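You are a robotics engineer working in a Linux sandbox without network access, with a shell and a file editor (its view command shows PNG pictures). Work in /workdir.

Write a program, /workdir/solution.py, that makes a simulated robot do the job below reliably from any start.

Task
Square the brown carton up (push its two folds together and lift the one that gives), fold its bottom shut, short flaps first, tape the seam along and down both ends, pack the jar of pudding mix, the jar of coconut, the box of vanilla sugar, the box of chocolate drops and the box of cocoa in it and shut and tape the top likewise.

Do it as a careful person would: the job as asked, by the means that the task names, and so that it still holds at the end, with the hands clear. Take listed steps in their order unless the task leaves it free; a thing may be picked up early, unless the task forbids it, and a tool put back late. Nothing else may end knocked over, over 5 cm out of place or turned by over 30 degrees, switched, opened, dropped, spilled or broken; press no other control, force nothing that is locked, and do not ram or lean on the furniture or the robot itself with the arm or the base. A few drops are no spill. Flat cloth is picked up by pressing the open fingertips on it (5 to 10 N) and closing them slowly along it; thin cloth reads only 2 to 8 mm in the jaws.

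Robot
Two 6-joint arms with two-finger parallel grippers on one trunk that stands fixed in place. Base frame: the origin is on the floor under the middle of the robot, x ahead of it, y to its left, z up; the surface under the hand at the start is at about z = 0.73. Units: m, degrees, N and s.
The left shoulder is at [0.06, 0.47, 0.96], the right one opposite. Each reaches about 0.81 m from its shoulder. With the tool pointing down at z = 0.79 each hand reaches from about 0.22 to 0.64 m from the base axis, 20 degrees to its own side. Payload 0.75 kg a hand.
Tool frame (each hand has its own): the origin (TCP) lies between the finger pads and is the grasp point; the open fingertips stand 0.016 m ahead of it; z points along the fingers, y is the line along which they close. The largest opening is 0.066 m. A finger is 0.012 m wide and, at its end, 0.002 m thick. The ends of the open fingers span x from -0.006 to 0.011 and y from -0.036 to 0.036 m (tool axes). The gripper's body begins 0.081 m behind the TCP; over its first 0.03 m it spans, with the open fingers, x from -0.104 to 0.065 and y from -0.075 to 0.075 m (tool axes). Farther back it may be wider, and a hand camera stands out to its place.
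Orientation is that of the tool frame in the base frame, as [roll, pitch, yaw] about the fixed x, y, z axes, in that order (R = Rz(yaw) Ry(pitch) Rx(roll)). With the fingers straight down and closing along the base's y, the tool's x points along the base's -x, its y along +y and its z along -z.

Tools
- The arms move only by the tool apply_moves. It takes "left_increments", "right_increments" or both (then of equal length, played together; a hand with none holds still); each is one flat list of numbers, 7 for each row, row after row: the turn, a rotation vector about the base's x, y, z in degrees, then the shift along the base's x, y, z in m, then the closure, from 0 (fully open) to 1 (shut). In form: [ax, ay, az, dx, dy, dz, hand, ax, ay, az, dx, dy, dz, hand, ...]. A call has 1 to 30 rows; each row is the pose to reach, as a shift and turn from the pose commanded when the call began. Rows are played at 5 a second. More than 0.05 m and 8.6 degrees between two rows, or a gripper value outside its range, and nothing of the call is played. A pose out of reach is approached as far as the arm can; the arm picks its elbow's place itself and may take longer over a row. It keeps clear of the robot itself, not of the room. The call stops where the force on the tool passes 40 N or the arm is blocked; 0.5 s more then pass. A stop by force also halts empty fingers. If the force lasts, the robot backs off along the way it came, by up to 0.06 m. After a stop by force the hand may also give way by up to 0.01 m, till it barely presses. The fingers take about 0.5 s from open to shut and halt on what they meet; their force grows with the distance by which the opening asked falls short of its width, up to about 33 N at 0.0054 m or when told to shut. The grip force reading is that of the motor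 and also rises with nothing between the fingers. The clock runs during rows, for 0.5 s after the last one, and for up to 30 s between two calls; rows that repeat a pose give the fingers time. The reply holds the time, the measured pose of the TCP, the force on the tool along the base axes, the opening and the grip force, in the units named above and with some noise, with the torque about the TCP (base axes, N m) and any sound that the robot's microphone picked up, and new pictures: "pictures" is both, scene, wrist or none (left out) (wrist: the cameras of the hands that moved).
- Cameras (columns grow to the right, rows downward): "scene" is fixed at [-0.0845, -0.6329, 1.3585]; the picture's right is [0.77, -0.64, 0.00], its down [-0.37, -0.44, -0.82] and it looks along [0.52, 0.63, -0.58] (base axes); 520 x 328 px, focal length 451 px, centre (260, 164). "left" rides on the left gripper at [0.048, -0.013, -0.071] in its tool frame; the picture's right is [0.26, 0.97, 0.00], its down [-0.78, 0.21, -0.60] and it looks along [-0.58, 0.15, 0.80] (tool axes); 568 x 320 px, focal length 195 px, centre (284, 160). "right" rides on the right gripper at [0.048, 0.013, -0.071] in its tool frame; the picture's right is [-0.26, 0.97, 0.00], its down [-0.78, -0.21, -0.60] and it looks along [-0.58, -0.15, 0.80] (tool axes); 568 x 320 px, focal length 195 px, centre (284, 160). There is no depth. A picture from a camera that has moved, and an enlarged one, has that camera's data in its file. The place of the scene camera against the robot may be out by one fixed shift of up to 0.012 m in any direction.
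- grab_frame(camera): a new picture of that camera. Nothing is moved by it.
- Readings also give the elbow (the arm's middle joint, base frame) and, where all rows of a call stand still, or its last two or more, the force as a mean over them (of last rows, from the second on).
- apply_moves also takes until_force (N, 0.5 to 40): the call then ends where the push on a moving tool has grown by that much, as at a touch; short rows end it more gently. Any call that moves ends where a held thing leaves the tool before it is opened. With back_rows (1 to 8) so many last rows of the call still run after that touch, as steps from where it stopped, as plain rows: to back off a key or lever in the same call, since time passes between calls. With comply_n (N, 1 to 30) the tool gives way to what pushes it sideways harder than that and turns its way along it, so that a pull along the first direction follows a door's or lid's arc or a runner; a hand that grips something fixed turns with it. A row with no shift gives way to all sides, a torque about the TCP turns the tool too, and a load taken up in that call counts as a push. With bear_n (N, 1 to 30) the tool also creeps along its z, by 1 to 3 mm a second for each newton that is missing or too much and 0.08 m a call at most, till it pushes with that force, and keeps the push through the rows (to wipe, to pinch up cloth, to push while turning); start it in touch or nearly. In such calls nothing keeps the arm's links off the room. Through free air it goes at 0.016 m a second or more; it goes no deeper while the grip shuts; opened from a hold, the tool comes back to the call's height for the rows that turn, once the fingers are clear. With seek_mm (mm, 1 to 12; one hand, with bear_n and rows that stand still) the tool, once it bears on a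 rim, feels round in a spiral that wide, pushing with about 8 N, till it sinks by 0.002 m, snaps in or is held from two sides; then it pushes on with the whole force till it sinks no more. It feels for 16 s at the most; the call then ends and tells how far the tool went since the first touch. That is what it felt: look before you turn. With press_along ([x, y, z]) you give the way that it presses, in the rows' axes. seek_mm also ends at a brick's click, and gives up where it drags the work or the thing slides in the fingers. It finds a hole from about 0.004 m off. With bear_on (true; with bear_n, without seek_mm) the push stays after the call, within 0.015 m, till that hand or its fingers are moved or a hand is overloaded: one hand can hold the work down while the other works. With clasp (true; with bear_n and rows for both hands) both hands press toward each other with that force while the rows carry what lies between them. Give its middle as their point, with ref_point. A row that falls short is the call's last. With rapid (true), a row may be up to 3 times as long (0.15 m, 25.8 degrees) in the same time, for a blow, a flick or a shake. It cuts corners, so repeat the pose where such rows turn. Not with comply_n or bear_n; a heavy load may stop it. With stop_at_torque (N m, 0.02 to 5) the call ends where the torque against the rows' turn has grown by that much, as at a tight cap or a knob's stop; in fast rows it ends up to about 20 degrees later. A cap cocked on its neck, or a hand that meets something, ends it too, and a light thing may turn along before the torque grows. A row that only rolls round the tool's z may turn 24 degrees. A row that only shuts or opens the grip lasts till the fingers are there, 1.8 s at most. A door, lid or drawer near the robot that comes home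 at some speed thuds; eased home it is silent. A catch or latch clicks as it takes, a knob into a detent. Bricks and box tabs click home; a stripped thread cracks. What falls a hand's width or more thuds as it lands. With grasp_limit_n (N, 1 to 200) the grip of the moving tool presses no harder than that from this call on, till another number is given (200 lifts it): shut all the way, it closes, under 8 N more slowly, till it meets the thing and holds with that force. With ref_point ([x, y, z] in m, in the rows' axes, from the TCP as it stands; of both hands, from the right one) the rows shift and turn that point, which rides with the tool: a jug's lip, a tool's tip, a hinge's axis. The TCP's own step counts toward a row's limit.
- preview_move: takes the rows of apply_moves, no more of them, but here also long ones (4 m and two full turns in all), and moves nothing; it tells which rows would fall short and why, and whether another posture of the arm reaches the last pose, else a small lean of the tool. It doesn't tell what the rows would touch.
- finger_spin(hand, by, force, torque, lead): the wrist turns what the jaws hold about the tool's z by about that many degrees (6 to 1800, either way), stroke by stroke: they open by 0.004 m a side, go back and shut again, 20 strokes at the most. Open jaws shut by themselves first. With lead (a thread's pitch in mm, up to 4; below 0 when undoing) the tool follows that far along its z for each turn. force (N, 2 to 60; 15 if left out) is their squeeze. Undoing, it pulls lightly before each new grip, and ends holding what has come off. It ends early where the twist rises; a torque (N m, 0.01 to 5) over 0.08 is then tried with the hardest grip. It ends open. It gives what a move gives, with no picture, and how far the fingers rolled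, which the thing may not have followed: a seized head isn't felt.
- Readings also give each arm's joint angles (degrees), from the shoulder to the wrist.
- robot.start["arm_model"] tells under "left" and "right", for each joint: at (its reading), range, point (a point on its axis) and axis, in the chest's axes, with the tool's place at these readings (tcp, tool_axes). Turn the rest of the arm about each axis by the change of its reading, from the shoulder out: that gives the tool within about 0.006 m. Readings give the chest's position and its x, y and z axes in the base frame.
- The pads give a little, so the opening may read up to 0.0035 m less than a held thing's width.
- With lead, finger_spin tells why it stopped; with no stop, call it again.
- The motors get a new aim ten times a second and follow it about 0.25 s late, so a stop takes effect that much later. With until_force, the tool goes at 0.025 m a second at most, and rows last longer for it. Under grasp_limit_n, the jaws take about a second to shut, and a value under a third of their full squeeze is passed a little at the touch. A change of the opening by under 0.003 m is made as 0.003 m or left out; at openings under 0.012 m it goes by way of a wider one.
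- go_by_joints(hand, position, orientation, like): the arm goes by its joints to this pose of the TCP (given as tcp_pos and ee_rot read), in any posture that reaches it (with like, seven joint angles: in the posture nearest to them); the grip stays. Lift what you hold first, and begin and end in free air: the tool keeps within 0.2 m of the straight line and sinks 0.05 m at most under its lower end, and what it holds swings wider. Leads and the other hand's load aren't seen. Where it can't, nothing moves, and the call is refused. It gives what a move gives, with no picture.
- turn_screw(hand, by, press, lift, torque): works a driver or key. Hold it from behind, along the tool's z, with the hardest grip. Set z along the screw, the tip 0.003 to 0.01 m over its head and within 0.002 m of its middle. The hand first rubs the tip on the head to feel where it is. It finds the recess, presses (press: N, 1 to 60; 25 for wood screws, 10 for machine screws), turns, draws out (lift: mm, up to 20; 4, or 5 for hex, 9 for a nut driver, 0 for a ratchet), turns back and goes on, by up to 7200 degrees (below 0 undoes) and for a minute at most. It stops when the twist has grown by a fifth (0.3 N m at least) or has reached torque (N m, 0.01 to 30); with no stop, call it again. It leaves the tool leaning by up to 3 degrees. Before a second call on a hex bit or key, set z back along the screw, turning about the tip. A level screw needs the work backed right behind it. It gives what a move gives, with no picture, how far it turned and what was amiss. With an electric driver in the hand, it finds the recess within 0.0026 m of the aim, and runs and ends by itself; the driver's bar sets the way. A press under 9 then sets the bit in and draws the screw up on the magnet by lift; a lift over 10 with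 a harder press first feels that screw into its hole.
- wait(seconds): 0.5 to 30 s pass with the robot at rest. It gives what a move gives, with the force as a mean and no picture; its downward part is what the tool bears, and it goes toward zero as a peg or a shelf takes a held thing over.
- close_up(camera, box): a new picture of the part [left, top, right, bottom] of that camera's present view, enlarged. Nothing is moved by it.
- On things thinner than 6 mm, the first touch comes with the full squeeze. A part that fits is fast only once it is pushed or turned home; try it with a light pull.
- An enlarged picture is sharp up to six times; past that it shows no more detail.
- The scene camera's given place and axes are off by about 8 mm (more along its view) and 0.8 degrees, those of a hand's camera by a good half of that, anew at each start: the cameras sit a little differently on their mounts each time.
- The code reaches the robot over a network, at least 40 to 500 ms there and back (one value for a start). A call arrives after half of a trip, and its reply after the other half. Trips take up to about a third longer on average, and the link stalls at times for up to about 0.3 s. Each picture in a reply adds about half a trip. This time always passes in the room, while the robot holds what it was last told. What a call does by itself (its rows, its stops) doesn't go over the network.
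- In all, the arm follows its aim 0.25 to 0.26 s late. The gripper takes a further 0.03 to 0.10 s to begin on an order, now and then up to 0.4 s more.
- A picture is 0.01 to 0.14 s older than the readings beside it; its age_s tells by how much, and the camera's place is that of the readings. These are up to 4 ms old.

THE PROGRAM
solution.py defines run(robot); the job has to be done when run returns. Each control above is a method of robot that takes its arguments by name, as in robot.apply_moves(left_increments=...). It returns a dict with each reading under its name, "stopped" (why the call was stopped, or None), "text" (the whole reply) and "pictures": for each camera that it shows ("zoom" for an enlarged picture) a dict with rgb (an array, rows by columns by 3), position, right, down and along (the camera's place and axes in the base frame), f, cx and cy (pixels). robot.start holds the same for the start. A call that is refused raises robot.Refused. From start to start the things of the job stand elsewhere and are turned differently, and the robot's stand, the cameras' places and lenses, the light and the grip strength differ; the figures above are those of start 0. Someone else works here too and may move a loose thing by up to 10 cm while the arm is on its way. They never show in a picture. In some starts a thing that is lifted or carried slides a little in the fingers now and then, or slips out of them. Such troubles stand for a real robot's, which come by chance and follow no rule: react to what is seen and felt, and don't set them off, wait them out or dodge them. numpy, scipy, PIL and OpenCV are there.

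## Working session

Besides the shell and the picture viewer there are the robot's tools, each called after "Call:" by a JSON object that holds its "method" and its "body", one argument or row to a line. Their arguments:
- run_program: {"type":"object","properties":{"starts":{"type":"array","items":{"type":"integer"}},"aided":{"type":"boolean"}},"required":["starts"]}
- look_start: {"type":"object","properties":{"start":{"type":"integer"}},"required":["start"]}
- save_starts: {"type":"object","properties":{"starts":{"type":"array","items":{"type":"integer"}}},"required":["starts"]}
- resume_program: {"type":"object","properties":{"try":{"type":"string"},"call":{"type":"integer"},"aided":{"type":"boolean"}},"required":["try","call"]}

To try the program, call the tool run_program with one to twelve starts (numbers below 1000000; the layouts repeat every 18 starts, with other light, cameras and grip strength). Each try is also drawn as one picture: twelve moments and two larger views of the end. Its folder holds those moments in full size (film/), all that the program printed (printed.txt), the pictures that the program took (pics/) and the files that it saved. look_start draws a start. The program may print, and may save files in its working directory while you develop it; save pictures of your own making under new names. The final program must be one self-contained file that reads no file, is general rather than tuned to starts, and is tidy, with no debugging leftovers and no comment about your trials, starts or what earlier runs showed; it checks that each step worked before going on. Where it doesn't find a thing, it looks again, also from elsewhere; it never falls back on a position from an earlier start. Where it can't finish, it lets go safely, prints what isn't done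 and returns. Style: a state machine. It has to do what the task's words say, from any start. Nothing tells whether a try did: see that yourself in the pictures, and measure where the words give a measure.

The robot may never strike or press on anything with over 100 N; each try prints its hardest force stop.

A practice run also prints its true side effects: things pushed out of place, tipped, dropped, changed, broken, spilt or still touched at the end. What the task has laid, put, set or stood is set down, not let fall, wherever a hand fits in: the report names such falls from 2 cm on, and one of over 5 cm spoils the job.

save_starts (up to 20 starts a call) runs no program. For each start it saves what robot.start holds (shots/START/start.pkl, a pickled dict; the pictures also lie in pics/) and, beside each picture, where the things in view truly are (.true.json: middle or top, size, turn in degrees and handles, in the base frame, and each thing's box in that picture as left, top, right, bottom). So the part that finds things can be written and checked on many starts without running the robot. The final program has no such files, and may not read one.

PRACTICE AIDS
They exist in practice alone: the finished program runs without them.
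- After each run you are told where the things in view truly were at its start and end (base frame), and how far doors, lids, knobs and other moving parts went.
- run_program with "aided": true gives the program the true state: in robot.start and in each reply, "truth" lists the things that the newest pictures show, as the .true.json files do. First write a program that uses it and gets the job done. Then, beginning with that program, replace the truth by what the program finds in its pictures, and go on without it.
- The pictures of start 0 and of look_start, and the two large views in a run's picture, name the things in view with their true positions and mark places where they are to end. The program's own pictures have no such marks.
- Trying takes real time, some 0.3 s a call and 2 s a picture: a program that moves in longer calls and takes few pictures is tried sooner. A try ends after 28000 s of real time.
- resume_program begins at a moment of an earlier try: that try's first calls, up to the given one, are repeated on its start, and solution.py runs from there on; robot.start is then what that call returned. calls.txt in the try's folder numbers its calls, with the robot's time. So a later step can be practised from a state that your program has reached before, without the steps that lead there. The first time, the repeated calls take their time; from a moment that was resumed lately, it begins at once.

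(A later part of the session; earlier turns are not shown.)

```bash
cd /workdir; cat src/a_geom.py; cat dev.py hooks.py | head -170
```

```text
"""Squares up a flat carton, shuts and tapes its bottom, packs it, and shuts and tapes its top.

Lengths are in metres and angles in degrees. The job is a state machine (class Job): each state
looks, acts, checks what it did and names the next state.
"""
import itertools
from dataclasses import dataclass, field
from functools import cache, cached_property
from typing import NamedTuple

import cv2
import numpy as np
from scipy.ndimage import map_coordinates
from scipy.spatial.transform import Rotation

LEFT, RIGHT = HANDS = ('left', 'right')
OTHER = {LEFT: RIGHT, RIGHT: LEFT}
X, Y, Z = np.eye(3)
DOWN = np.diag([-1., 1, -1])
TABLE = 0.73


class Trouble(Exception):
    """A step did not go as planned."""


class Defeat(Exception):
    """A step has failed too often."""


# ---------------------------------------------------------------- geometry

def sin(angle):
    return np.sin(np.radians(angle))


def cos(angle):
    return np.cos(np.radians(angle))


def wrap(angle, period=360):
    return (angle + period / 2) % period - period / 2


def norm(vector):
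    return np.sqrt(np.dot(vector, vector))


def unit(vector):
    return np.asarray(vector, float) / norm(vector)


def heading(vector):
    return np.degrees(np.arctan2(vector[1], vector[0]))


def about(axis, angle):
    matrix, i, j = np.eye(3), (axis + 1) % 3, (axis + 2) % 3
    matrix[i, i] = matrix[j, j] = cos(angle)
    matrix[j, i] = sin(angle)
    matrix[i, j] = -matrix[j, i]
    return matrix


def Rx(angle):
    return about(0, angle)


def Ry(angle):
    return about(1, angle)


def Rz(angle):
    return about(2, angle)


def turn(vector):
    return cv2.Rodrigues(np.radians(np.asarray(vector, float)))[0]


def turn_of(matrix):
    return np.degrees(Rotation.from_matrix(matrix).as_rotvec())


def frame(pointing, closing):
    """Tool axes from the way the fingers point and, roughly, the line along which they close."""
    z = unit(pointing)
    y = unit(closing - z * (closing @ z))
    return np.column_stack([np.cross(y, z), y, z])


def tool(azimuth, dip, roll=0):
    """Tool axes pointing along an azimuth, `dip` below level; unrolled, the camera is underneath."""
    return Rz(azimuth) @ Ry(dip - 90) @ DOWN @ Rz(roll)


def on_table(x, y):
    return np.array([x, y, TABLE])


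CUBE = np.array(list(itertools.product((0., 1.), repeat=3)))


def slab(origin, a, b, c):
    return origin + CUBE @ np.array([a, b, c])


def block(low, high):
    return slab(np.array(low), *np.diag(np.subtract(high, low)))


def drum(x, y, radius, low, high):
    return np.array([[x + radius * cos(a), y + radius * sin(a), z]
                     for a in range(0, 360, 20) for z in (low, high)])


class Box(NamedTuple):
    """An obstacle."""
    centre: np.ndarray
    axes: np.ndarray
    half: np.ndarray


def standing_box(x, y, yaw, half_length, half_width, height):
    return Box(on_table(x, y) + Z * height / 2, Rz(yaw), np.array([half_length, half_width, height / 2]))


def box_gap(balls, boxes):
    """Least distance between balls (rows of x, y, z, radius) and boxes."""
    centre, axes, half = (np.array(part) for part in zip(*boxes))
    out = np.abs((balls[None, :, :3] - centre[:, None]) @ axes) - half[:, None]
    return (np.linalg.norm(np.maximum(out, 0), axis=2) + np.minimum(out.max(2), 0) - balls[:, 3]).min()


def ball_gap(a, b):
    return (np.linalg.norm(a[:, None, :3] - b[None, :, :3], axis=2) - a[:, None, 3] - b[None, :, 3]).min()


def moved(balls, p, R):
    return np.c_[p + balls[:, :3] @ R.T, balls[:, 3]]


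# ---------------------------------------------------------------- the arms' kinematics and shape

SHOULDER = {LEFT: np.array([0.06, 0.47, 0.96]), RIGHT: np.array([0.06, -0.47, 0.96])}
MIRROR = {LEFT: -1, RIGHT: 1}
UPPER_ARM, CRANK, FOREARM, HAND = 0.305941, 11.3099, 0.3, 0.1997
RANGE = np.array([[-175, 175], [-104, 70], [22, 178], [-175, 175], [-105, 126], [-175, 175]], float)
FLANGE = np.array([[0., 0, 1], [0, 1, 0], [-1, 0, 0]])
OPEN = 0.066
FINGERTIP = np.array([0.0025, 0, 0.016])
FINGER_TAPER = 0.455


class Links(NamedTuple):
    p: np.ndarray
    R: np.ndarray
    elbow: np.ndarray
    wrist: np.ndarray
    axes: np.ndarray


def links(hand, q):
    side = MIRROR[hand]
    base = Rz(side * q[0])
    elbow = SHOULDER[hand] + base @ Ry(q[1] + CRANK)[:, 2] * UPPER_ARM
    forearm = base @ Ry(q[1] + q[2] - 90)
    wrist = elbow + forearm[:, 0] * FOREARM
    rolled = forearm @ Rx(side * q[3])
    last = rolled @ Ry(q[4]) @ Rx(side * q[5])
    axes = np.array([side * Z, base[:, 1], base[:, 1], side * forearm[:, 0], rolled[:, 1], side * last[:, 0]])
    return Links(wrist + last[:, 0] * HAND, last @ FLANGE, elbow, wrist, axes)


def jacobian(hand, arm):
    """Shift (m) and turn (rad) of the tool for each radian of each joint."""
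    levers = arm.p - np.array([SHOULDER[hand]] * 2 + [arm.elbow] + [arm.wrist] * 3)
    return np.vstack([np.cross(arm.axes, levers).T, arm.axes.T])


def joints_for(hand, p, R, near=None):
    """Joint angles for a tool pose, nearest to `near` if that is given; None if out of reach."""
    side, wrist = MIRROR[hand], p - R[:, 2] * HAND - SHOULDER[hand]
    span = norm(wrist)
    if not 0.1 < span < UPPER_ARM + FOREARM - 1e-4:
        return None
    at_shoulder = np.degrees(np.arccos((UPPER_ARM ** 2 + span ** 2 - FOREARM ** 2) / (2 * UPPER_ARM * span)))
    at_elbow = np.degrees(np.arccos((UPPER_ARM ** 2 + FOREARM ** 2 - span ** 2) / (2 * UPPER_ARM * FOREARM)))
    q2, q3 = heading([wrist[2], norm(wrist[:2])]) - at_shoulder - CRANK, 180 - at_elbow + CRANK
    rest = (Rz(heading(wrist)) @ Ry(q2 + q3 - 90)).T @ R @ FLANGE.T
    q4, q6 = heading([-rest[2, 0], rest[1, 0]]), heading([rest[0, 2], rest[0, 1]])
    q5 = np.degrees(np.arccos(np.clip(rest[0, 0], -1, 1)))
    q = np.array([side * heading(wrist), q2, q3, side * q4, q5, side * q6])
    if near is None:
        return q
    both = [q, q * [1, 1, 1, 1, -1, 1] + [0, 0, 0, 180, 0, 180]]
    for each in both:
        each[3::2] = near[3::2] + wrap(each[3::2] - near[3::2])
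    return min(both, key=lambda each: np.abs(each - near).sum())


def follow(hand, p, R, last):
    """Joint angles for the next pose of a path; the forearm's roll is damped at a straight wrist."""
    q = joints_for(hand, p, R, last)
    if q is None or (abs(q[3] - last[3]) < 12 and abs(q[4]) > 3):
        return q
    q, damping = last.copy(), np.diag([0, 0, 0, 0.12, 0, 0])
    for _ in range(6):
        arm = links(hand, q)
        slopes = jacobian(hand, arm) * np.repeat([np.radians(1000), 1], 3)[:, None]
        wanted = np.r_[(p - arm.p) * 1000, turn_of(R @ arm.R.T), damping @ (last - q)]
        q = q + np.linalg.lstsq(np.vstack([slopes, damping]), wanted, rcond=None)[0]
    return q


def margin(q):
    """Degrees left to the nearest end of a joint's useful range."""
    return -99. if q is None else min((q - RANGE[:, 0]).min(), (RANGE[:, 1] - q).min())


def easy(q):
    """Whether a posture is a plain one, in front of the robot."""
    return margin(q) > 8 and -20 < q[0] < 100 and q[1] > -30 and q[2] < 150 and abs(q[3]) < 100 and q[4] > 15


@cache
def hand_balls(width_mm):
    """The gripper as balls in its tool frame."""
    balls = []
    for z in np.arange(0.012, -0.08, -0.008):
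        thick = min(0.002 + (0.016 - z) * 0.4, 0.036)
        balls += [[0.003, side * (width_mm / 1000 + thick) / 2, z, max(thick / 2, 0.005)] for side in (-1, 1)]
    balls += [[x, y, -0.096, 0.017] for x in (-0.012, 0.012) for y in np.linspace(-0.06, 0.06, 7)]
    balls += [[x, y, z, 0.02] for y in (-0.008, 0.008)
              for x, z in ((-0.05, -0.115), (-0.068, -0.105), (-0.087, -0.105), (-0.08, -0.125))]
    balls += [[x, y, z, 0.018] for y in (-0.013, 0.013) for x, z in ((0.05, -0.078), (0.04, -0.098))]
    return np.array(balls + [[0, 0, z, 0.04] for z in (-0.13, -0.16, -0.2)])


def arm_balls(hand, q, width):
    arm, along = links(hand, q), np.linspace(0, 1, 8)[1:, None]
    bones = np.vstack([arm.wrist + (arm.elbow - arm.wrist) * along,
                       arm.elbow + (SHOULDER[hand] - arm.elbow) * along[:-2]])
    return np.vstack([moved(hand_balls(round(width * 1000)), arm.p, arm.R), np.c_[bones, np.full(12, 0.04)]])


class Goal(NamedTuple):
    """Where a hand is to go; what is None stays as it is. `push` is the force it is to exert."""
    p: np.ndarray = None
    R: np.ndarray = None
    width: float = None
    push: np.ndarray = None


def tips(point, R, width=0., push=None):
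    """The goal that puts the middle between the fingertips at a point."""
    return Goal(point - R @ FINGERTIP, R, width, push)


def finger(point, R, width=OPEN, push=None):
    """The goal that puts the tip of the finger on the tool's -y side at a point."""
    return tips(point + R[:, 1] * width / 2, R, width, push)


def shifted(goal, shift):
    return goal._replace(p=goal.p + shift)
# ================= development hooks
import os, pickle, sys, time, types
np.set_printoptions(precision=3, suppress=True, linewidth=200)
_m = types.ModuleType('solmod'); sys.modules['solmod'] = _m
for _k, _v in list(globals().items()):
    if isinstance(_v, type) and _v.__module__ == Job.__module__: _v.__module__ = 'solmod'; setattr(_m, _k, _v)
class Spy:
    def __init__(s, robot): s.r = robot; s.n = 0; s.start = robot.start; s.Refused = robot.Refused; s.truth = {}; s.last = robot.start; s.note(robot.start); s.log = []
    def note(s, r):
        for t in r.get('truth') or []: s.truth[t['name']] = dict(t, at=s.n)
    def __getattr__(s, k):
        f = getattr(s.r, k)
        def g(**a):
            s.n += 1; r = f(**a); s.last = {**s.last, **r}; s.note(r)
            if r.get('stopped'): print('   STOP call', s.n, r['stopped'][:200])
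            for l in r['text'].split('\n'):
                if 'as far as the arm can' in l and k != 'preview_move': print('   SHORT call', s.n, l[-200:])
            return r
        return g
def key(r): return np.r_[r['clock'] / 5, r['left_joint angles'], r['right_joint angles']]
def save(job):
    spy = job.rig.robot; job.rig.wait(0.5); job.rig.robot = None; rd = job.rig.reading; job.rig.reading = {}
    pickle.dump((job, spy.n, spy.truth), open('/workdir/ck/' + '_'.join('%.1f' % v for v in key(spy.last)) + '.ck', 'wb')); job.rig.robot = spy; job.rig.reading = rd
def nearest(r):
    fs = [f for f in os.listdir('/workdir/ck') if f.endswith('.ck')]; d = [np.abs(np.array(f[:-3].split('_'), float) - key(r)) for f in fs]
    d = [e.max() + e[0] + e.sum() / 5 for e in d]; print('checkpoint distance', np.sort(d)[:2], 'clock', r['clock'])
    return '/workdir/ck/' + fs[int(np.argmin(d))]
exec(open('/workdir/hooks.py').read())
def run(robot):
    import traceback
    out = sys.stdout; sys.stdout = open('log.txt', 'w', buffering=1)
    try: run_(robot)
    except Exception: traceback.print_exc(file=sys.stdout, limit=-4)
    sys.stdout = out
def run_(robot):
    spy = Spy(robot); t0 = time.time()
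    if robot.start['clock'] > 0:
        f = nearest(robot.start)
        old, spy.n, truth = pickle.load(open(f, 'rb')); spy.truth = {**truth, **spy.truth}; job = Job(spy)
        for o, n in ((old.rig, job.rig), (old, job)):
            for k, v in vars(n).items(): vars(o).setdefault(k, v)
        job = old; job.rig.robot = spy; job.rig.reading = dict(robot.start); resumed(job)
    else: job = Job(spy)
    global JOB; JOB = job
    if 'experiment' in globals(): experiment(job)
    while job.state and job.state != STOP_AT:
        save(job); s = job.state; print(f'== {s} call {spy.n} t {spy.last["clock"]:.0f} real {time.time()-t0:.0f} cpu {time.process_time():.0f}', flush=True)
        job.step(); after(job, s)
    save(job); print(f'== END {job.state} call {spy.n} t {spy.last["clock"]:.0f} real {time.time()-t0:.0f} cpu {time.process_time():.0f}')
def resumed(job):
    if job.state is None: job.state = RESUME_AS
    for t, fresh in zip(job.goods + [job.gun], goods() + [tape_gun()]): t.waist, t.balls, t.marks = fresh.waist, fresh.balls, fresh.marks
def flap_truth(spy, fresh=6):
    o = {}
    for k, t in spy.truth.items():
        if 'now' in t and 'carton' in k and t['at'] > spy.n - fresh:
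            w = k.split()[2:]
            if w[1] == 'wall': o['w'] = round(180 - t['now'], 1) if w[0] == 'back' else t['now']
            elif abs(t['now']) > 0.3: o[w[0][0] + w[1][0].upper()] = t['now']
    return o
def true_carton(spy, fresh=6):
    th = flap_truth(spy, 999).get('w', 2.)
    d = np.array([0, -cos(th), sin(th)]); n = np.array([0, sin(th), cos(th)]); h = Z * CARD; V = Y * 0.11; A = []; B = []
    M = {'front': (h / 2, -Z, 0.0505), 'back': (h * 1.5 + 0.15 * d, Z, 0.0505), 'left': (h + V + 0.075 * d + 0.00175 * n, n, 0.047), 'right': (h - V + 0.075 * d - 0.00175 * n, -n, 0.047)}
    for k, t in spy.truth.items():
        if 'now' in t and 'carton' in k and t['at'] > spy.n - fresh:
            w = k.split()[2:]; c, n, e = M[w[0]]
            if w[1] == 'wall': A.append(c); B.append(t['centre']); continue
            sg = 1 if w[1] == 'top' else -1
            A += [c + sg * e * X, c + sg * (e + 0.0375 * cos(t['now'])) * X - n * 0.0375 * sin(t['now'])]; B += [t['pivot'], t['centre']]
    if len(A) < 5: return None
    A = np.array(A); B = np.array(B); G = Rotation.align_vectors(B - B.mean(0), A - A.mean(0))[0].as_matrix(); C = B.mean(0) - G @ A.mean(0)
    if abs(G[2, 0]) < 0.7: return np.r_[C[:2], heading(G[:, 0]), np.degrees(np.arccos(min(1, G[2, 2])))]
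    mid = C + G @ (M['front'][0] + M['back'][0]) / 2
    return np.r_[mid[:2], (heading(G[:, 1]) - 45) % 180 + 45, np.degrees(np.arccos(min(1, abs(G[2, 0]))))]
def note(tag, *values, look=True):
    rig = JOB.rig; spy = rig.robot; s = ''
    if look and spy.truth and not OFFLINE:
        rig.call('grab_frame', camera='scene'); t = true_carton(spy, 1); s = ' '.join(f'{k}={v}' for k, v in sorted(flap_truth(spy, 1).items())) + f' at {t}'
    mm = lambda v: v if isinstance(v, str) else (np.asarray(v) * 1000).round(1) if np.abs(v).max() < 0.3 else np.round(v, 2)
    lag = [((rig.pose(h)[0] - rig.arm[h].p) * 1000).round() for h in HANDS]
    if tag == 'roll': return print('    ', f'#{spy.n}', *[str(mm(v)).replace('. ', ' ').replace('.]', ']').replace('  ', ' ') for v in [np.round(v, 3) if np.size(v) > 1 else v for v in values]])
    print('  ', tag, f'#{spy.n}', *map(mm, values), '|', s, '| lag', *lag, 'F', *[round(norm(rig.reading[h + '_wrist_force'])) for h in HANDS])
OFFLINE = False
def thing_error(spy, t):
    c = [v for k, v in spy.truth.items() if ('jar' if 'jar' in t.name else t.name.split()[-1]) in k]
    if not c or t.place is None: return 'unknown  '
    v = min(c, key=lambda v: norm(v['centre'][:2] - t.place[:2]))
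    return f"{((t.place[:2] - v['centre'][:2]) * 1000).round()} {0 if 'jar' in t.name else wrap(t.place[2] - v['yaw'], 180):.1f} tilt {v['tilt']}"
_fit = fit; LAST = []
def fit(views, model, x, spread, colour, reaches):
    f = _fit(views, model, x, spread, colour, reaches); LAST.append(f)
    if len(x) > 20: print('calibration quality', round(f.quality, 2), 'L', f.x[3:9].round(1), (f.x[9:12]*1000).round(), 'R', f.x[15:21].round(1), (f.x[21:24]*1000).round())
    return f
def bare_views(views):
    for v in views: v.scores = {}; vars(v).pop('colours', None)
    return views
_find = Job.find_things
def find_things(job, views):
    pickle.dump((bare_views(views), job.carton, job.sight.errors, job.rig.robot.truth, job.rig.robot.log), open('survey.pkl', 'wb')); _find(job, views)
Job.find_things = find_things
_measure = Carton.measure
def measure(c, views):
    LAST.clear(); was = c.numbers.copy(); good = _measure(c, views); f = max(LAST, key=lambda f: f.quality); spread = None; spy = JOB.rig.robot; t = true_carton(spy, 3) if spy.truth else None
    print('   measured', f'#{spy.n}', c.rest, f'q {good:.2f}/{len(LAST)}', c.numbers[:2], c.numbers[2:].round(), *(() if t is None else ('err', ((f.x[:3] - t[:3]) * [1000, 1000, 1]).round(1), ' '.join(f'{k}={v}' for k, v in sorted(flap_truth(spy, 3).items())))))
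    pickle.dump((bare_views(views), c.rest, was, spread, f), open(f'm{spy.n}.pkl', 'wb'))
    return good
Carton.measure = measure
_sees = Job.sees
def sees(job, thing, views, reach=0.16):
    LAST.clear(); was = thing.place; good = _sees(job, thing, views, reach); spy = job.rig.robot
    print('   sees', f'#{spy.n}', thing.name, good, f'q {LAST[0].quality:.2f}/{len(LAST)} moved', ((thing.place - was) * [1000, 1000, 1]).round(), 'err', thing_error(spy, thing))
    if len(LAST) > 1: pickle.dump((bare_views(views), thing, was), open(f's{spy.n}.pkl', 'wb'))
    return good
Job.sees = sees
_travel = Rig.travel
def travel(rig, goals, settle=0):
    _travel(rig, goals, 0)
    for h in goals: a = rig.arm[h]; rig.robot.log.append((h, a.q.copy(), rig.joints(h) - a.q, a.way.copy(), rig.reading[h + '_wrist_force']))
    for _ in range(settle): rig.settle(*goals)
Rig.travel = travel
def after(job, state):
    spy = job.rig.robot
    if state == 'tell_jars' and spy.truth and job.state == 'clear':
        print('   jars right:', [norm(np.array(spy.truth[t.name]['centre'][:2]) - t.place[:2]) < 0.02 for t in job.goods[:2]])
        print('  ', '; '.join(f'{t.name.split()[-1]} {thing_error(spy, t)[:-7]}' for t in job.goods + [job.gun]))
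        t = spy.truth.get('carton leaflet'); b = job.rig.obstacles['leaflet']
        print('   leaflet', (b.centre - b.axes @ [0.05, 0, 0.15])[:2], round(heading(b.axes[:, 0])), t and ((np.array(t['centre']) - Rz(t['yaw'] + 90)[:, 0] * 0.0965)[:2], t['yaw'] + 90), 'edge', round(job.edge, 3), job.opening_place, job.work_place, job.packing_place)

_save = save
def save(job):
    views, job.views = job.views, []; _save(job); job.views = views
RESUME_AS = 'splay'
def gun_in_hand(job):
    spy = job.rig.robot; job.rig.call('grab_frame', camera='right'); t = spy.truth.get('red tape gun')
    if t: p, R = job.rig.pose(RIGHT); G = R @ GUN_GRASP.goal.R.T; print('   gun off (gun axes)', ((np.array(t['centre']) - p - G @ (Z * 0.029 - GUN_GRASP.goal.p)) @ G * 1000).round(1), t['yaw'], t['tilt'], 'model', round(heading(G[:, 0])), round(np.degrees(np.arccos(G[2, 2]))), 'fresh', spy.n - t['at'])
_after = after
def after(job, state):
    _after(job, state)
    if state in ('hold_shut', 'tape') and not OFFLINE and job.rig.robot.truth: gun_in_hand(job)

def packed(job, thing):
    spy = job.rig.robot
    if OFFLINE or not spy.truth: return
    job.rig.call('grab_frame', camera='left'); job.rig.call('grab_frame', camera='scene'); t = true_carton(spy, 2); o = []
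    for k, v in spy.truth.items():
        if ('jar' in k or 'box' in k) and v['at'] > spy.n - 2 and t is not None:
            p = (np.array(v['centre']) - on_table(*t[:2])) @ Rz(t[2])
            if norm(p) < 0.15: o.append(f"{k.split()[-1]} {(p * 1000).round()} {wrap(v['yaw'] - t[2], 180):.0f} tilt {v['tilt']}")
    print('   packed', SLOTS[thing.name], '|', '; '.join(o), t)
```

```bash
cd /workdir; for s in 0 2 4 5 8 15; do echo "=== $s"; grep -E "jars right|taped|share|packed|^[a-z_]+: |giving|Not done|is packed|END|STOP|SHORT|gun off|slid " runs/079_start$s/log.txt | grep -v "packed (" | cut -c1-130; grep "packed (" runs/079_start$s/log.txt | tail -1 | cut -c40-330; done
```

```text
=== 0
   jars right: [np.True_, np.True_]
   slid #134 11.4 |  | lag [ 1. -0. -2.] [-0. -3.  0.] F 8 4
   gun off (gun axes) [-3.3  3.4  3.2] -51.0 84 model -34 89 fresh 0
   taped #318 [3 9 2] | bB=90.3 bT=1.6 fB=90.2 lB=90.0 rB=90.0 w=87.5 at [  0.416  -0.131 149.951   0.059] | lag [2. 2. 1.] [-3.  
   gun off (gun axes) [ 7.9 -0.  -7.2] -32.0 89 model -32 89 fresh 0
   share #333 100.0 |  | lag [ 0. -0.  4.] [ 1. -1.  1.] F 7 8
   gun off (gun axes) [4.2 3.3 1.7] -47.0 85 model -34 89 fresh 0
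   taped #615 [3 9 2] | bT=90.3 fT=90.2 lB=89.7 lT=90.0 rT=90.0 w=88.2 at [  0.417  -0.134 147.528   0.028] | lag [-1. -0.  2.] [-
   gun off (gun axes) [18.4 -1.3 -8.3] -33.0 89 model -34 89 fresh 0
   share #629 100.0 |  | lag [ 0. -1.  3.] [-1.  1. -1.] F 7 8
The carton is packed, shut and taped.
== END None call 633 t 1057 real 1985 cpu 28
 mix [-86.  44.  40.] -17 tilt 0; coconut [-70. -37.  40.] -13 tilt 0; sugar [-4. 30. 25.] 48 tilt 0; drops [56. -4. 26.] -41 tilt 0; cocoa [ -0. -31.  35.] 49 tilt 0 [  0.373   0.028 135.645   0.044]
=== 2
   jars right: [np.True_, np.False_]
   slid #120 9.6 |  | lag [-1.  2. -3.] [1. 1. 0.] F 7 19
   gun off (gun axes) [-4.7 -0.   3.6] -49.0 84 model -34 89 fresh 0
   taped #306 [ 2 10  2] | bB=90.3 bT=1.4 fB=90.2 lB=90.0 rB=90.0 w=87.6 at [  0.426  -0.126 150.005   0.004] | lag [4. 2. 3.] [-2
   gun off (gun axes) [ 4.9 -1.5 -0.6] -31.0 89 model -32 89 fresh 0
   share #321 100.0 |  | lag [-1. -1.  4.] [-0. -0. -1.] F 6 9
   gun off (gun axes) [-4.6 -0.6  3.9] -51.0 84 model -33 90 fresh 0
   taped #621 [4 9 3] | bT=90.3 fT=90.2 lB=89.7 lT=90.0 rT=90.0 w=88.3 at [  0.416  -0.134 146.218   0.066] | lag [ 3. -1.  2.] [-
   gun off (gun axes) [ 1.4 -2.2 -0.4] -34.0 88 model -33 89 fresh 0
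   share #635 100.0 |  | lag [ 0. -2.  5.] [ 0. -0.  1.] F 9 9
The carton is packed, shut and taped.
== END None call 639 t 1069 real 1895 cpu 28
 mix [-86.  38.  40.] 75 tilt 0; coconut [-66. -38.  40.] -22 tilt 0; sugar [-8. 36. 23.] 38 tilt 3; drops [59. -9. 26.] -41 tilt 0; cocoa [  3. -31.  36.] 49 tilt 4 [  0.429   0.079 134.881   0.062]
=== 4
   jars right: [np.True_, np.True_]
   slid #131 10.7 |  | lag [-3.  2. -2.] [ 1. -2.  1.] F 8 20
   gun off (gun axes) [-2.6 -3.9 -8.5] -30.0 89 model -31 89 fresh 0
   taped #309 [ 2 10  2] | bB=90.3 bT=0.5 fB=90.2 lB=90.0 rB=90.0 w=88.0 at [  0.414  -0.148 151.149   0.028] | lag [-1. -0.  0.] 
   gun off (gun axes) [ 2.2 -5.9 -4.6] -30.0 89 model -31 89 fresh 0
   share #324 80.0 |  | lag [ 0. -1.  4.] [ 1. -1.  0.] F 6 7
   gun off (gun axes) [-1.9 -3.4 -9.9] -30.0 90 model -33 89 fresh 0
   taped #603 [ 3 10  4] | bT=90.3 fT=90.2 lB=89.7 lT=90.0 rT=90.0 w=88.2 at [  0.406  -0.15  147.833   0.075] | lag [-1. -1.  2.]
   gun off (gun axes) [ 3.2 -6.9 -5.2] -30.0 90 model -32 89 fresh 0
   share #617 95.0 |  | lag [ 1. -0.  3.] [-0. -1. -1.] F 6 9
The carton is packed, shut and taped.
== END None call 621 t 1212 real 2134 cpu 26
 mix [-85.  42.  40.] 42 tilt 0; coconut [-69. -40.  40.] -27 tilt 0; sugar [-6. 27. 23.] 48 tilt 3; drops [57. -8. 26.] -41 tilt 0; cocoa [  1. -30.  34.] 50 tilt 0 [  0.374   0.04  136.697   0.064]
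=== 5
   jars right: [np.True_, np.False_]
   slid #119 11.4 |  | lag [-1.  1. -1.] [-1. -0.  0.] F 8 22
   gun off (gun axes) [-7.  -0.8  9.7] -36.0 89 model -34 89 fresh 0
   taped #295 [3 9 2] | bB=90.3 bT=1.6 fB=90.2 lB=90.0 rB=90.0 w=87.6 at [  0.409  -0.134 149.467   0.015] | lag [3. 3. 1.] [-1.  
   gun off (gun axes) [-2.5 -2.1  4.7] -34.0 89 model -33 89 fresh 0
   share #311 100.0 |  | lag [-0. -0.  3.] [0. 0. 0.] F 6 8
   gun off (gun axes) [-4.3 -1.3 10.6] -37.0 89 model -34 89 fresh 0
   taped #598 [ 4 10  4] | bT=90.3 fT=90.2 lB=89.7 lT=90.0 rT=90.0 w=87.7 at [  0.405  -0.141 146.273   0.064] | lag [-3. -1.  0.]
   gun off (gun axes) [-0.1 -2.2  6.5] -36.0 88 model -34 89 fresh 0
   share #613 100.0 |  | lag [ 0. -0.  4.] [0. 0. 1.] F 8 8
The carton is packed, shut and taped.
== END None call 617 t 1079 real 1929 cpu 28
 mix [-85.  42.  40.] -3 tilt 0; coconut [-70. -38.  40.] 14 tilt 0; sugar [-6. 31. 23.] 49 tilt 3; drops [57. -7. 26.] -41 tilt 0; cocoa [ -1. -28.  34.] 48 tilt 0 [  0.371   0.033 134.855   0.049]
=== 8
   jars right: [np.True_, np.True_]
   slid #146 11.8 |  | lag [ 0.  1. -2.] [-3.  2. -0.] F 7 20
   gun off (gun axes) [-9.7 -4.9  8.1] -63.0 79 model -34 89 fresh 0
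   taped #331 [ 2 10  2] | bB=90.3 bT=1.7 fB=90.2 lB=90.0 rB=90.0 w=87.5 at [  0.406  -0.136 148.577   0.085] | lag [3. 1. 4.] [-3
   gun off (gun axes) [ 1.3 -8.9  2.9] -33.0 89 model -32 89 fresh 0
   share #346 100.0 |  | lag [-1.  1.  4.] [ 1. -1.  1.] F 11 9
   gun off (gun axes) [-4.3 -5.1  9.5] -62.0 79 model -33 89 fresh 0
   taped #631 [4 9 3] | bT=90.3 fT=90.2 lB=89.7 lT=90.0 rT=90.0 w=87.7 at [  0.396  -0.14  148.148   0.049] | lag [-1. -1.  2.] [-
   gun off (gun axes) [ 2.6 -8.7  3.3] -33.0 87 model -32 89 fresh 0
   share #646 100.0 |  | lag [ 1. -0.  4.] [-0.  1.  1.] F 7 9
The carton is packed, shut and taped.
== END None call 650 t 1108 real 1973 cpu 27
 mix [-86.  43.  40.] -48 tilt 0; coconut [-67. -40.  40.] -61 tilt 0; sugar [-7. 29. 23.] 46 tilt 3; drops [59. -7. 26.] -40 tilt 0; cocoa [  3. -29.  36.] 49 tilt 3 [  0.377   0.041 137.402   0.11 ]
=== 15
   jars right: [np.True_, np.True_]
   slid #117 11.2 |  | lag [-5.  3. -1.] [-2. -3. -0.] F 8 2
   gun off (gun axes) [-2.3  0.   0.6] -32.0 90 model -33 89 fresh 0
   taped #297 [ 2 10  2] | bB=90.3 bT=1.2 fB=90.2 lB=90.0 rB=90.0 w=87.4 at [  0.409  -0.152 149.549   0.05 ] | lag [-1. -3.  2.] 
   gun off (gun axes) [ 4.1 -3.2  0.8] -33.0 90 model -32 90 fresh 0
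   share #313 100.0 |  | lag [-1. -1.  2.] [1. 0. 0.] F 7 12
   gun off (gun axes) [0.6 0.1 3.2] -37.0 89 model -35 89 fresh 0
   taped #597 [3 8 4] | bT=90.3 fT=90.2 lB=89.7 lT=90.0 rT=90.0 w=87.6 at [  0.405  -0.153 146.031   0.068] | lag [ 1.  1. -0.] [-
   gun off (gun axes) [ 9.5 -7.   7.8] -39.0 91 model -34 90 fresh 0
   share #612 100.0 |  | lag [-1. -0.  3.] [ 1.  0. -0.] F 8 9
The carton is packed, shut and taped.
== END None call 616 t 1278 real 2177 cpu 24
 mix [-80.  39.  40.] 88 tilt 0; coconut [-63. -38.  40.] 77 tilt 0; sugar [-2. 30. 25.] 48 tilt 0; drops [58. -6. 26.] -41 tilt 0; cocoa [ -0. -32.  34.] 50 tilt 0 [  0.368   0.031 137.498   0.077]
```

```bash
cd /workdir; for s in 14 6 17; do echo "=== $s"; grep -B40 Traceback runs/079_start$s/log.txt | tail -24 | cut -c1-200; done
```

```text
=== 14
   sees #52 jar of coconut True q 1.00/1 moved [0. 1. 0.] err [-3.  5.] 0.0 tilt 0
   grip #56 52.8 [0.2 0.  0.4] |  | lag [ 1.  1. -0.] [ 2. -3. -1.] F 9 1
== clear call 64 t 126 real 217 cpu 11
   sees #67 jar of pudding mix True q 0.93/1 moved [1. 9. 0.] err [-3.  6.] 0.0 tilt 0
   grip #71 52.9 [-2.1  0.  -0.6] |  | lag [ 2. -1.  1.] [ 2. -3. -1.] F 16 1
== clear call 79 t 151 real 258 cpu 12
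   sees #82 box of vanilla sugar True q 1.00/1 moved [ 1.  1. -0.] err [-3.  5.] 0.8 tilt 0
   grip #86 38.4 [-1.3 -0.  -0.3] |  | lag [-2. -1.  1.] [ 2. -3. -1.] F 20 0
== clear call 94 t 175 real 299 cpu 13
   sees #97 box of cocoa True q 0.81/6 moved [ 2. -1. -4.] err [-4.  5.] -0.5 tilt 0
   grip #101 44.2 [-2.8  0.  -0.1] |  | lag [ 2. -2.  1.] [ 2. -3. -2.] F 19 1
== clear call 109 t 200 real 340 cpu 13
   sees #113 box of chocolate drops True q 1.00/1 moved [ 1. -3. -1.] err [-3.  2.] -0.1 tilt 0
   grip #116 44.2 [ 2.5 -0.   1.6] |  | lag [-2.  0. -3.] [ 0. -3. -2.] F 8 8
== clear call 124 t 225 real 378 cpu 14
   sees #128 box of chocolate drops True q 0.77/6 moved [-0.  1.  0.] err [-3.  4.] -0.4 tilt 0
   grip #132 44.2 [-0.6  0.  -0.3] |  | lag [ 1. -0.  0.] [-1. -1. -1.] F 7 6
== clear call 140 t 254 real 424 cpu 14
== position call 141 t 255 real 425 cpu 14
   measured #145 lying q 0.83/1 [ 0.372 -0.263] [0. 2.] err [-2.8  1.8  0. ] w=2.0
   STOP call 149 stopped in row 7 (right hand): the force on the tool passed its limit at 40 N (the readings are from after the stop); the commanded pose is now the measured one
position: stopped in row 7 (right hand): the force on the tool passed its limit at 40 N (the readings are from after the stop); the commanded pose is now the measured one
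== recover call 150 t 273 real 451 cpu 15
Traceback (most recent call last):
=== 6
== pack call 450 t 792 real 1410 cpu 21
   sees #453 box of cocoa True q 0.80/6 moved [2. 1. 1.] err [ 3. -3.] -1.2 tilt 0
   grip #457 44.1 [ 1.1 -0.   1.7] |  | lag [-2. -1. -2.] [ 1. -1. 11.] F 6 1
   measured #463 upright q 0.84/1 [0.368 0.024] [138.  -3.  -0.   1. -44. -44.] err [ 2.4 -2.9 -0.2] bB=90.0 bT=-42.5 fT=-42.5 lT=-0.6 rB=89.8 rT=0.7 w=87.4
   lowered #466 44.1 | bB=90.0 bT=-42.5 fB=90.1 lB=89.8 rB=89.8 rT=0.7 w=87.4 at [  0.366   0.028 138.382   0.032] | lag [-1. -2.  4.] [ 0. -1. 11.] F 11 1
   packed (0.005, -0.035, 230, -3, 3) | mix [-85.  39.  40.] 86 tilt 0; coconut [-68. -39.  40.] -26 tilt 0; sugar [-10.  36.  24.] 43 tilt 3; drops [55. -8. 26.] -40 tilt 0; cocoa [  3. -30.  35.] 51
== pack call 472 t 821 real 1461 cpu 22
== fold_shorts call 473 t 822 real 1462 cpu 22
   measured #477 upright q 0.84/1 [0.37  0.033] [137.  -2.   1.  -0. -43. -43.] err [ 2.7 -3.7 -0.6] bB=90.0 bT=-42.4 fT=-42.3 lT=-0.6 rB=89.7 rT=0.7 w=87.4
   merit #477 42.0 right |  | lag [ 2. -1. -2.] [-0. -2.  9.] F 15 4
== fold_shorts call 486 t 842 real 1497 cpu 22
   measured #490 upright q 0.87/1 [ 0.409 -0.126] [107.  -2.   2.   0. -44. -42.] err [ 1.2 -5.2 -0.3] bT=-42.4 fT=-42.6 lB=89.7 lT=-0.6 rB=89.7 rT=0.7 w=87.4
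   creased #495 | bB=90.0 fT=-42.6 lB=89.7 lT=109.6 rB=89.7 rT=117.3 w=87.4 at [  0.407  -0.121 107.333   0.031] | lag [-3.  0. -4.] [-4.  0.  1.] F 20 14
   rest #498 | bT=-42.3 fT=-42.6 lB=89.7 lT=65.6 rB=89.7 rT=70.4 w=87.4 at [  0.407  -0.121 107.34    0.035] | lag [-2. -2. -1.] [ 0. -0. -2.] F 21 7
== fold_longs call 499 t 872 real 1558 cpu 22
   measured #503 upright q 0.87/1 [ 0.408 -0.126] [107.  -2.  67.  67. -43. -42.] err [ 1.  -4.9 -0.1] bT=-42.3 fT=-42.6 lB=89.7 lT=65.6 rB=89.7 rT=70.4 w=87.4
   merit #503 39.0 right |  | lag [-1. -1. -2.] [ 0. -0. -2.] F 9 12
== fold_longs call 512 t 894 real 1596 cpu 23
   measured #516 upright q 0.93/1 [ 0.412 -0.131] [148.  -4.  66.  66. -44. -43.] err [ 0.8 -3.7 -0.4] bB=90.0 bT=-42.3 fB=90.0 fT=-42.6 lT=65.5 rB=89.7 rT=70.4 w=87.4
   down #524 44.5 | bB=90.0 bT=-42.3 fB=90.0 fT=-42.6 lB=89.7 lT=74.6 rB=89.7 rT=80.0 w=87.4 at [  0.41   -0.124 147.616   0.04 ] | lag [-1.  1. -4.] [-0.  2.  9.] F 5 20
   STOP call 525 stopped in row 16 (left hand): the force on the tool passed its limit at 40 N (the readings are from after the stop); the commanded pose is now the measured one
fold_longs: stopped in row 16 (left hand): the force on the tool passed its limit at 40 N (the readings are from after the stop); the commanded pose is now the measured one
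== recover call 526 t 922 real 1644 cpu 23
Traceback (most recent call last):
=== 17
   measured #112 lying q 0.86/1 [ 0.356 -0.105] [20.  2.] err [ 1.5 -3.9 -0.6] w=2.0
   slid #117 13.3 |  | lag [-2.  2. -1.] [1. 2. 1.] F 7 15
== position call 119 t 235 real 390 cpu 12
   measured #123 lying q 0.83/1 [ 0.418 -0.135] [4. 3.] err [ 0.9 -5.1 -0.6] w=2.0
   slid #127 13.8 |  | lag [-2.  3. -1.] [-1.  2.  1.] F 8 15
== position call 129 t 255 real 420 cpu 12
   measured #133 lying q 0.80/1 [ 0.429 -0.149] [-0.  3.] err [ 0.7 -4.7 -0.7] w=2.0
== pry call 134 t 262 real 432 cpu 12
   over #139 [-130.    -4.     5.7] 2.3 |  | lag [ 0.  1. -0.] [ 1. -0.  4.] F 18 31
   pin #142 [-120.5   -3.8    2.5] | w=2.0 at [ 0.432 -0.144 -0.543  0.114] | lag [ 0.  1. -1.] [ 1. -0.  4.] F 19 29
   lifted #144 | bB=-3.4 fB=-1.8 fT=1.3 lB=0.5 lT=-0.5 rB=7.1 w=43.6 at [ 0.434 -0.123  0.994 17.166] | lag [-1.  1. -1.] [-0. -1. -1.] F 20 10
== judge_opening call 149 t 294 real 486 cpu 12
   measured #153 lying q 0.78/1 [ 0.433 -0.143] [-1. 16.] err [ 0.5 -6.6 -0.4] bB=0.5 fT=1.3 lB=-0.4 lT=-0.5 w=15.2
== squeeze call 154 t 301 real 498 cpu 13
   bend #162 123 129.1 | bB=0.5 lB=-0.4 lT=-0.5 rB=0.5 rT=0.7 w=122.8 at [ 0.444 -0.144 -1.583  2.757] | lag [ 11.  19. -12.] [13. -9. 20.] F 21 31
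== judge_opening call 165 t 348 real 580 cpu 13
   measured #169 lying q 0.83/1 [ 0.433 -0.162] [-0. 93.] err [ 2.3 -3.7  0.4] bB=0.5 lB=-0.4 lT=-0.5 rB=0.5 rT=0.7 w=92.8
== stand call 170 t 355 real 591 cpu 13
   best #170 36.7 right 15 -1.0 18 |  | lag [-1.  1.  4.] [-1. -1. -2.] F 8 11
   hanging #179 | bB=-1.7 lB=-0.4 lT=-0.5 rB=0.5 w=89.9 at [  0.413  -0.146 105.171   1.673] | lag [-2.  3. -1.] [-0.  1. -1.] F 5 23
   SHORT call 181 right hand out of reach, approached as far as the arm can: row 1 (row 1: the arm can't take that pose from this posture; short by 0.0 m and 3.0 degrees)
stand: a pose was out of reach
== recover call 182 t 381 real 625 cpu 13
Traceback (most recent call last):
```

```bash
cd /workdir; tail -8 runs/079_start17/calls.txt | cut -c1-420; echo; tail -8 runs/079_start14/calls.txt | cut -c1-300; echo; grep -h "SHORT" runs/07*/log.txt runs/06*/printed.txt runs/05*/printed.txt 2>/dev/null | cut -c1-250 | head -12; for s in 0 2 4 5 8 15 6; do grep -E "   (down|far|near|flat) #" runs/079_start$s/log.txt | cut -c1-125 | sed "s/^/$s /" | grep -E "down"; done
```

```text
175 366.1 s apply_moves
176 367.8 s apply_moves
177 374.7 s apply_moves
178 375.7 s apply_moves
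179 376.0 s grab_frame
180 378.0 s apply_moves
181 380.0 s apply_moves
182 381.4 s wait

143 260.6 s grab_frame
144 260.9 s grab_frame
145 261.2 s grab_frame
146 266.4 s apply_moves
147 268.1 s apply_moves
148 269.1 s apply_moves
149 271.9 s apply_moves
150 273.2 s wait

   SHORT call 178 right hand out of reach, approached as far as the arm can: row 1 (row 1: the arm would meet the robot's body; short by 0.012 m and 1.0 degrees)
   SHORT call 186 right hand out of reach, approached as far as the arm can: row 1 (row 1: the arm would meet the robot's body; short by 0.013 m and 0.0 degrees)
   SHORT call 194 right hand out of reach, approached as far as the arm can: row 1 (row 1: the arm would meet the robot's body; short by 0.013 m and 0.0 degrees)
   SHORT call 202 right hand out of reach, approached as far as the arm can: row 1 (row 1: the arm would meet the robot's body; short by 0.012 m and 0.0 degrees)
   SHORT call 210 right hand out of reach, approached as far as the arm can: row 1 (row 1: the arm would meet the robot's body; short by 0.012 m and 0.0 degrees)
   SHORT call 229 right hand out of reach, approached as far as the arm can: row 1 (row 1: the arm would meet the robot's body; short by 0.011 m and 1.0 degrees)
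   SHORT call 237 right hand out of reach, approached as far as the arm can: row 1 (row 1: the arm would meet the robot's body; short by 0.009 m and 0.0 degrees)
   SHORT call 245 right hand out of reach, approached as far as the arm can: row 1 (row 1: the arm would meet the robot's body; short by 0.01 m and 0.0 degrees)
   SHORT call 253 right hand out of reach, approached as far as the arm can: row 1 (row 1: the arm would meet the robot's body; short by 0.009 m and 0.0 degrees)
   SHORT call 261 right hand out of reach, approached as far as the arm can: row 1 (row 1: the arm would meet the robot's body; short by 0.01 m and 0.0 degrees)
   SHORT call 212 right hand out of reach, approached as far as the arm can: row 1 (row 1: the arm can't take that pose from this posture; short by 0.0 m and 3.0 degrees)
   SHORT call 181 right hand out of reach, approached as far as the arm can: row 1 (row 1: the arm can't take that pose from this posture; short by 0.0 m and 3.0 degrees)
0    down #243 58.5 | bB=1.1 fT=0.8 lB=98.5 lT=-0.5 rB=98.1 w=87.7 at [  0.413  -0.134 148.064   0.325] | lag [ 0.  2. -5.] [-2
0    down #547 45.0 | bB=90.0 bT=-43.3 fT=-43.1 lB=89.7 lT=82.9 rB=89.7 rT=85.9 w=87.5 at [  0.414  -0.132 148.322   0.083] | l
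2    down #230 58.0 | bB=-0.9 fB=-1.4 lB=90.7 lT=-0.6 rB=91.0 w=87.4 at [  0.424  -0.13  149.446   0.074] | lag [-2.  1. -7.] [
2    down #553 46.1 | bB=90.0 bT=-44.0 fB=90.0 fT=-42.9 lB=89.7 lT=80.0 rB=89.7 rT=85.5 w=87.6 at [  0.419  -0.132 148.281   0.
4    down #241 58.4 | bB=1.4 fT=0.9 lB=97.5 lT=-0.6 rB=98.2 w=88.5 at [  0.413  -0.147 149.838   0.314] | lag [-2.  1. -6.] [-1
4    down #534 45.6 | bB=90.0 bT=-43.4 fB=90.0 fT=-42.9 lB=89.7 lT=87.3 rB=89.7 rT=91.0 w=88.0 at [  0.41   -0.15  148.692   0.
5    down #227 57.2 | bB=0.8 bT=0.8 fB=-1.4 fT=0.4 lB=96.9 lT=-0.5 rB=97.4 rT=0.7 w=88.2 at [  0.407  -0.138 147.395   0.442] |
5    down #529 44.5 | bB=90.0 bT=-41.8 fT=-42.7 lB=89.7 lT=85.8 rB=89.7 rT=88.1 w=87.6 at [  0.405  -0.14  147.019   0.075] | l
8    down #255 56.2 | bB=0.9 fB=-0.7 fT=-0.9 lB=95.8 lT=-0.4 rB=97.0 rT=0.6 w=88.2 at [  0.404  -0.134 148.33    0.578] | lag [
8    down #562 44.5 | bB=90.0 bT=-44.4 fT=-42.2 lB=89.7 lT=83.1 rB=89.7 rT=87.0 w=87.5 at [  0.398  -0.138 149.372   0.025] | l
15    down #227 57.7 | bB=1.3 bT=0.7 fB=-0.7 fT=0.8 lB=96.2 lT=-0.4 rB=96.8 rT=0.6 w=87.9 at [  0.408  -0.153 148.556   0.099] |
15    down #528 45.1 | bB=90.0 bT=-42.7 fT=-41.8 lB=89.7 lT=86.7 rB=89.7 rT=92.9 w=87.5 at [  0.408  -0.153 147.039   0.041] | l
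6    down #227 58.5 | bB=1.2 fT=1.1 lB=97.5 lT=-0.6 rB=97.5 w=88.3 at [  0.409  -0.128 149.39    0.209] | lag [-2. -1. -4.] [-2
6    down #524 44.5 | bB=90.0 bT=-42.3 fB=90.0 fT=-42.6 lB=89.7 lT=74.6 rB=89.7 rT=80.0 w=87.4 at [  0.41   -0.124 147.616   0.
```

```bash
cd /workdir; for s in 2 5; do grep -A1 "jars right" runs/079_start$s/log.txt | cut -c1-250;  grep "sees.*coconut" runs/079_start$s/log.txt | cut -c1-150; done; for s in 0 1 2 4 5 6 8 9 13 14 15 17; do echo -n "$s: "; grep -E "measured.*lying|slid" runs/079_start$s/log.txt | head -7 | sed -E 's/.*lying q [0-9.]+\/[0-9]+ //; s/ err.*//; s/ *slid #[0-9]+ ([0-9.]+).*F [0-9]+ ([0-9]+)/(top \1)/' | tr '\n' ' '; grep "leaflet.*edge" runs/079_start$s/log.txt | sed -E 's/.*edge [0-9.]+ (\[[^]]*\]).*/ -> \1/'; done
```

```text
   jars right: [np.True_, np.False_]
   mix [ 0. -2.] 0.0; coconut [-88. -42.] 0.0; sugar [ 1. -1.] -2.7; drops [ 1. -1.] -0.9; cocoa [-0. -1.] 2.6; gun [4. 2.] 0.4
   sees #398 jar of coconut False q 0.00/2 moved [0. 0. 0.] err [-88. -42.] 0.0 tilt 0
   sees #403 jar of coconut True q 0.00/4 moved [86. 40.  0.] err [-2. -2.] 0.0 tilt 0
   sees #406 jar of coconut False q 0.48/2 moved [0. 0. 0.] err [-2. -2.] 0.0 tilt 0
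   sees #411 jar of coconut True q 0.91/1 moved [2. 0. 0.] err [-0. -2.] 0.0 tilt 0
   sees #414 jar of coconut True q 0.51/2 moved [-0. -1.  0.] err [-1. -3.] 0.0 tilt 0
   jars right: [np.True_, np.False_]
   mix [4. 6.] 0.0; coconut [ 47. -33.] 0.0; sugar [3. 7.] -0.9; drops [3. 8.] 0.7; cocoa [2. 8.] 0.3; gun [16.  7.] 1.1
   sees #53 jar of coconut True q 0.00/4 moved [-45.  38.   0.] err [2. 5.] 0.0 tilt 0
   sees #56 jar of coconut True q 1.00/1 moved [-0.  1.  0.] err [2. 6.] 0.0 tilt 0
   sees #387 jar of coconut True q 1.00/1 moved [4. 3. 0.] err [4. 8.] 0.0 tilt 0
0: [ 0.419 -0.114] [0. 2.] (top 11.4) [ 0.42  -0.117] [-0.  2.] [ 0.419 -0.109] [-0. 14.] [ 0.422 -0.115] [ 1. 92.]  -> [ 0.43  -0.127  0.   ]
1: [ 0.348 -0.224] [14.  3.] (top 11.2) [ 0.418 -0.158] [9. 2.] (top 10.7) [ 0.421 -0.154] [8. 2.] (top 11.0) [ 0.422 -0.154] [7. 2.]  -> [ 0.43 -0.15  0.  ]
2: [ 0.476 -0.066] [-0.  2.] (top 9.6) [ 0.451 -0.08 ] [-1.  2.] [ 0.455 -0.075] [-2. 13.] [ 0.458 -0.08 ] [-1. 93.]  -> [ 0.448 -0.079  0.   ]
4: [ 0.394 -0.273] [-5.  2.] (top 10.7) [ 0.429 -0.157] [-2.  2.] [ 0.432 -0.153] [-4. 16.] [ 0.438 -0.156] [-2. 93.]  -> [ 0.43 -0.15  0.  ]
5: [ 0.371 -0.136] [4. 2.] (top 11.4) [ 0.426 -0.111] [0. 2.] [ 0.432 -0.104] [-2. 15.] [ 0.436 -0.106] [-1. 93.]  -> [ 0.43 -0.11  0.  ]
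6: [ 0.479 -0.088] [9. 2.] (top 10.3) [ 0.435 -0.093] [3. 2.] [ 0.438 -0.088] [ 2. 14.] [ 0.443 -0.091] [ 4. 92.]  -> [ 0.43  -0.091  0.   ]
8: [ 0.394 -0.12 ] [-4.  2.] (top 11.8) [ 0.429 -0.131] [-0.  2.] [ 0.43  -0.126] [-2. 16.] [ 0.436 -0.128] [-1. 91.] [ 0.436 -0.128] [-1. 91.]  -> [ 0.43  -0.133  0.   ]
9: [ 0.483 -0.121] [-14.   2.] (top 11.4) [ 0.445 -0.104] [-8.  2.] (top 11.6) [ 0.443 -0.104] [-8.  2.] (top 11.6) [ 0.44  -0.103] [-7.  2.]  -> [ 0.43  -0.098  0.   ]
13: [ 0.365 -0.222] [24.  2.] (top 15.1) [ 0.413 -0.161] [17.  2.] (top 15.3) [ 0.415 -0.159] [15.  2.] (top 15.2) [ 0.416 -0.154] [15.  2.]  -> [ 0.43 -0.15  0.  ]
14: [ 0.372 -0.263] [0. 2.]  -> [ 0.43 -0.15  0.  ]
15: [ 0.41  -0.167] [5. 2.] (top 11.2) [ 0.421 -0.157] [2. 2.] [ 0.419 -0.151] [ 2. 15.] [ 0.423 -0.157] [ 3. 93.]  -> [ 0.43 -0.15  0.  ]
17: [ 0.356 -0.105] [20.  2.] (top 13.3) [ 0.418 -0.135] [4. 3.] (top 13.8) [ 0.429 -0.149] [-0.  3.] [ 0.433 -0.143] [-1. 16.] [ 0.433 -0.162] [-0. 93.]  -> [ 0.43 -0.15  0.  ]
```

```bash
cd /workdir; grep -E "leaflet|mix " runs/079_start14/log.txt | head -3 | cut -c1-250; ls runs/079_start14/film | head -20; ls runs/079_start14/pics | tail -5; grep -H "STOP" runs/078*/log.txt runs/077*/log.txt | cut -c1-150; for s in runs/078*; do echo -n "$s: "; grep -E "measured.*lying|slid" $s/log.txt | head -5 | sed -E 's/.*lying q [0-9.]+\/[0-9]+ //; s/ err.*//; s/ *slid #[0-9]+ (.*)F [0-9]+ ([0-9]+)/(F \2)/' | tr '\n' ' '; echo; done; cat runs/079_start14/printed.txt | tail -20 | cut -c1-200
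```

```text
   mix [-4. -4.] 0.0; coconut [-3.  4.] 0.0; sugar [-3.  4.] 1.2; drops [-4.  5.] 0.6; cocoa [-5.  5.] 3.1; gun [2. 2.] 0.8
   leaflet [ 0.606 -0.34 ] 2 (array([ 0.607, -0.34 ]), 0.0) edge 0.184 [ 0.43 -0.15  0.  ] [  0.41  -0.15 150.  ] [  0.37    0.028 140.   ]
   sees #67 jar of pudding mix True q 0.93/1 moved [1. 9. 0.] err [-3.  6.] 0.0 tilt 0
00_0s.png
01_16s.png
02_39s.png
03_59s.png
04_82s.png
05_106s.png
06_118s.png
07_143s.png
08_169s.png
09_202s.png
10_237s.png
11_273s.png
172_scene.png
173_left.json
173_left.png
174_right.json
174_right.png
runs/078_start10/log.txt:   STOP call 181 stopped in row 6 (left hand): the force on the tool passed its limit at 40 N (the readings are from after th
runs/078_start12/log.txt:   STOP call 229 stopped in row 3 (right hand): the force on the tool passed its limit at 40 N (the readings are from after t
runs/078_start14/log.txt:   STOP call 144 stopped in row 3 (right hand): the force on the tool passed its limit at 40 N (the readings are from after t
runs/078_start8/log.txt:   STOP call 331 stopped in row 4 (right hand): the arm was blocked; the commanded pose is now the measured one
runs/078_start0: 
runs/078_start1: 
runs/078_start10: 
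runs/078_start11: 
runs/078_start12: 
runs/078_start14: 
runs/078_start16: 
runs/078_start2: 
runs/078_start4: 
runs/078_start5: 
runs/078_start6: 
runs/078_start8: 
```

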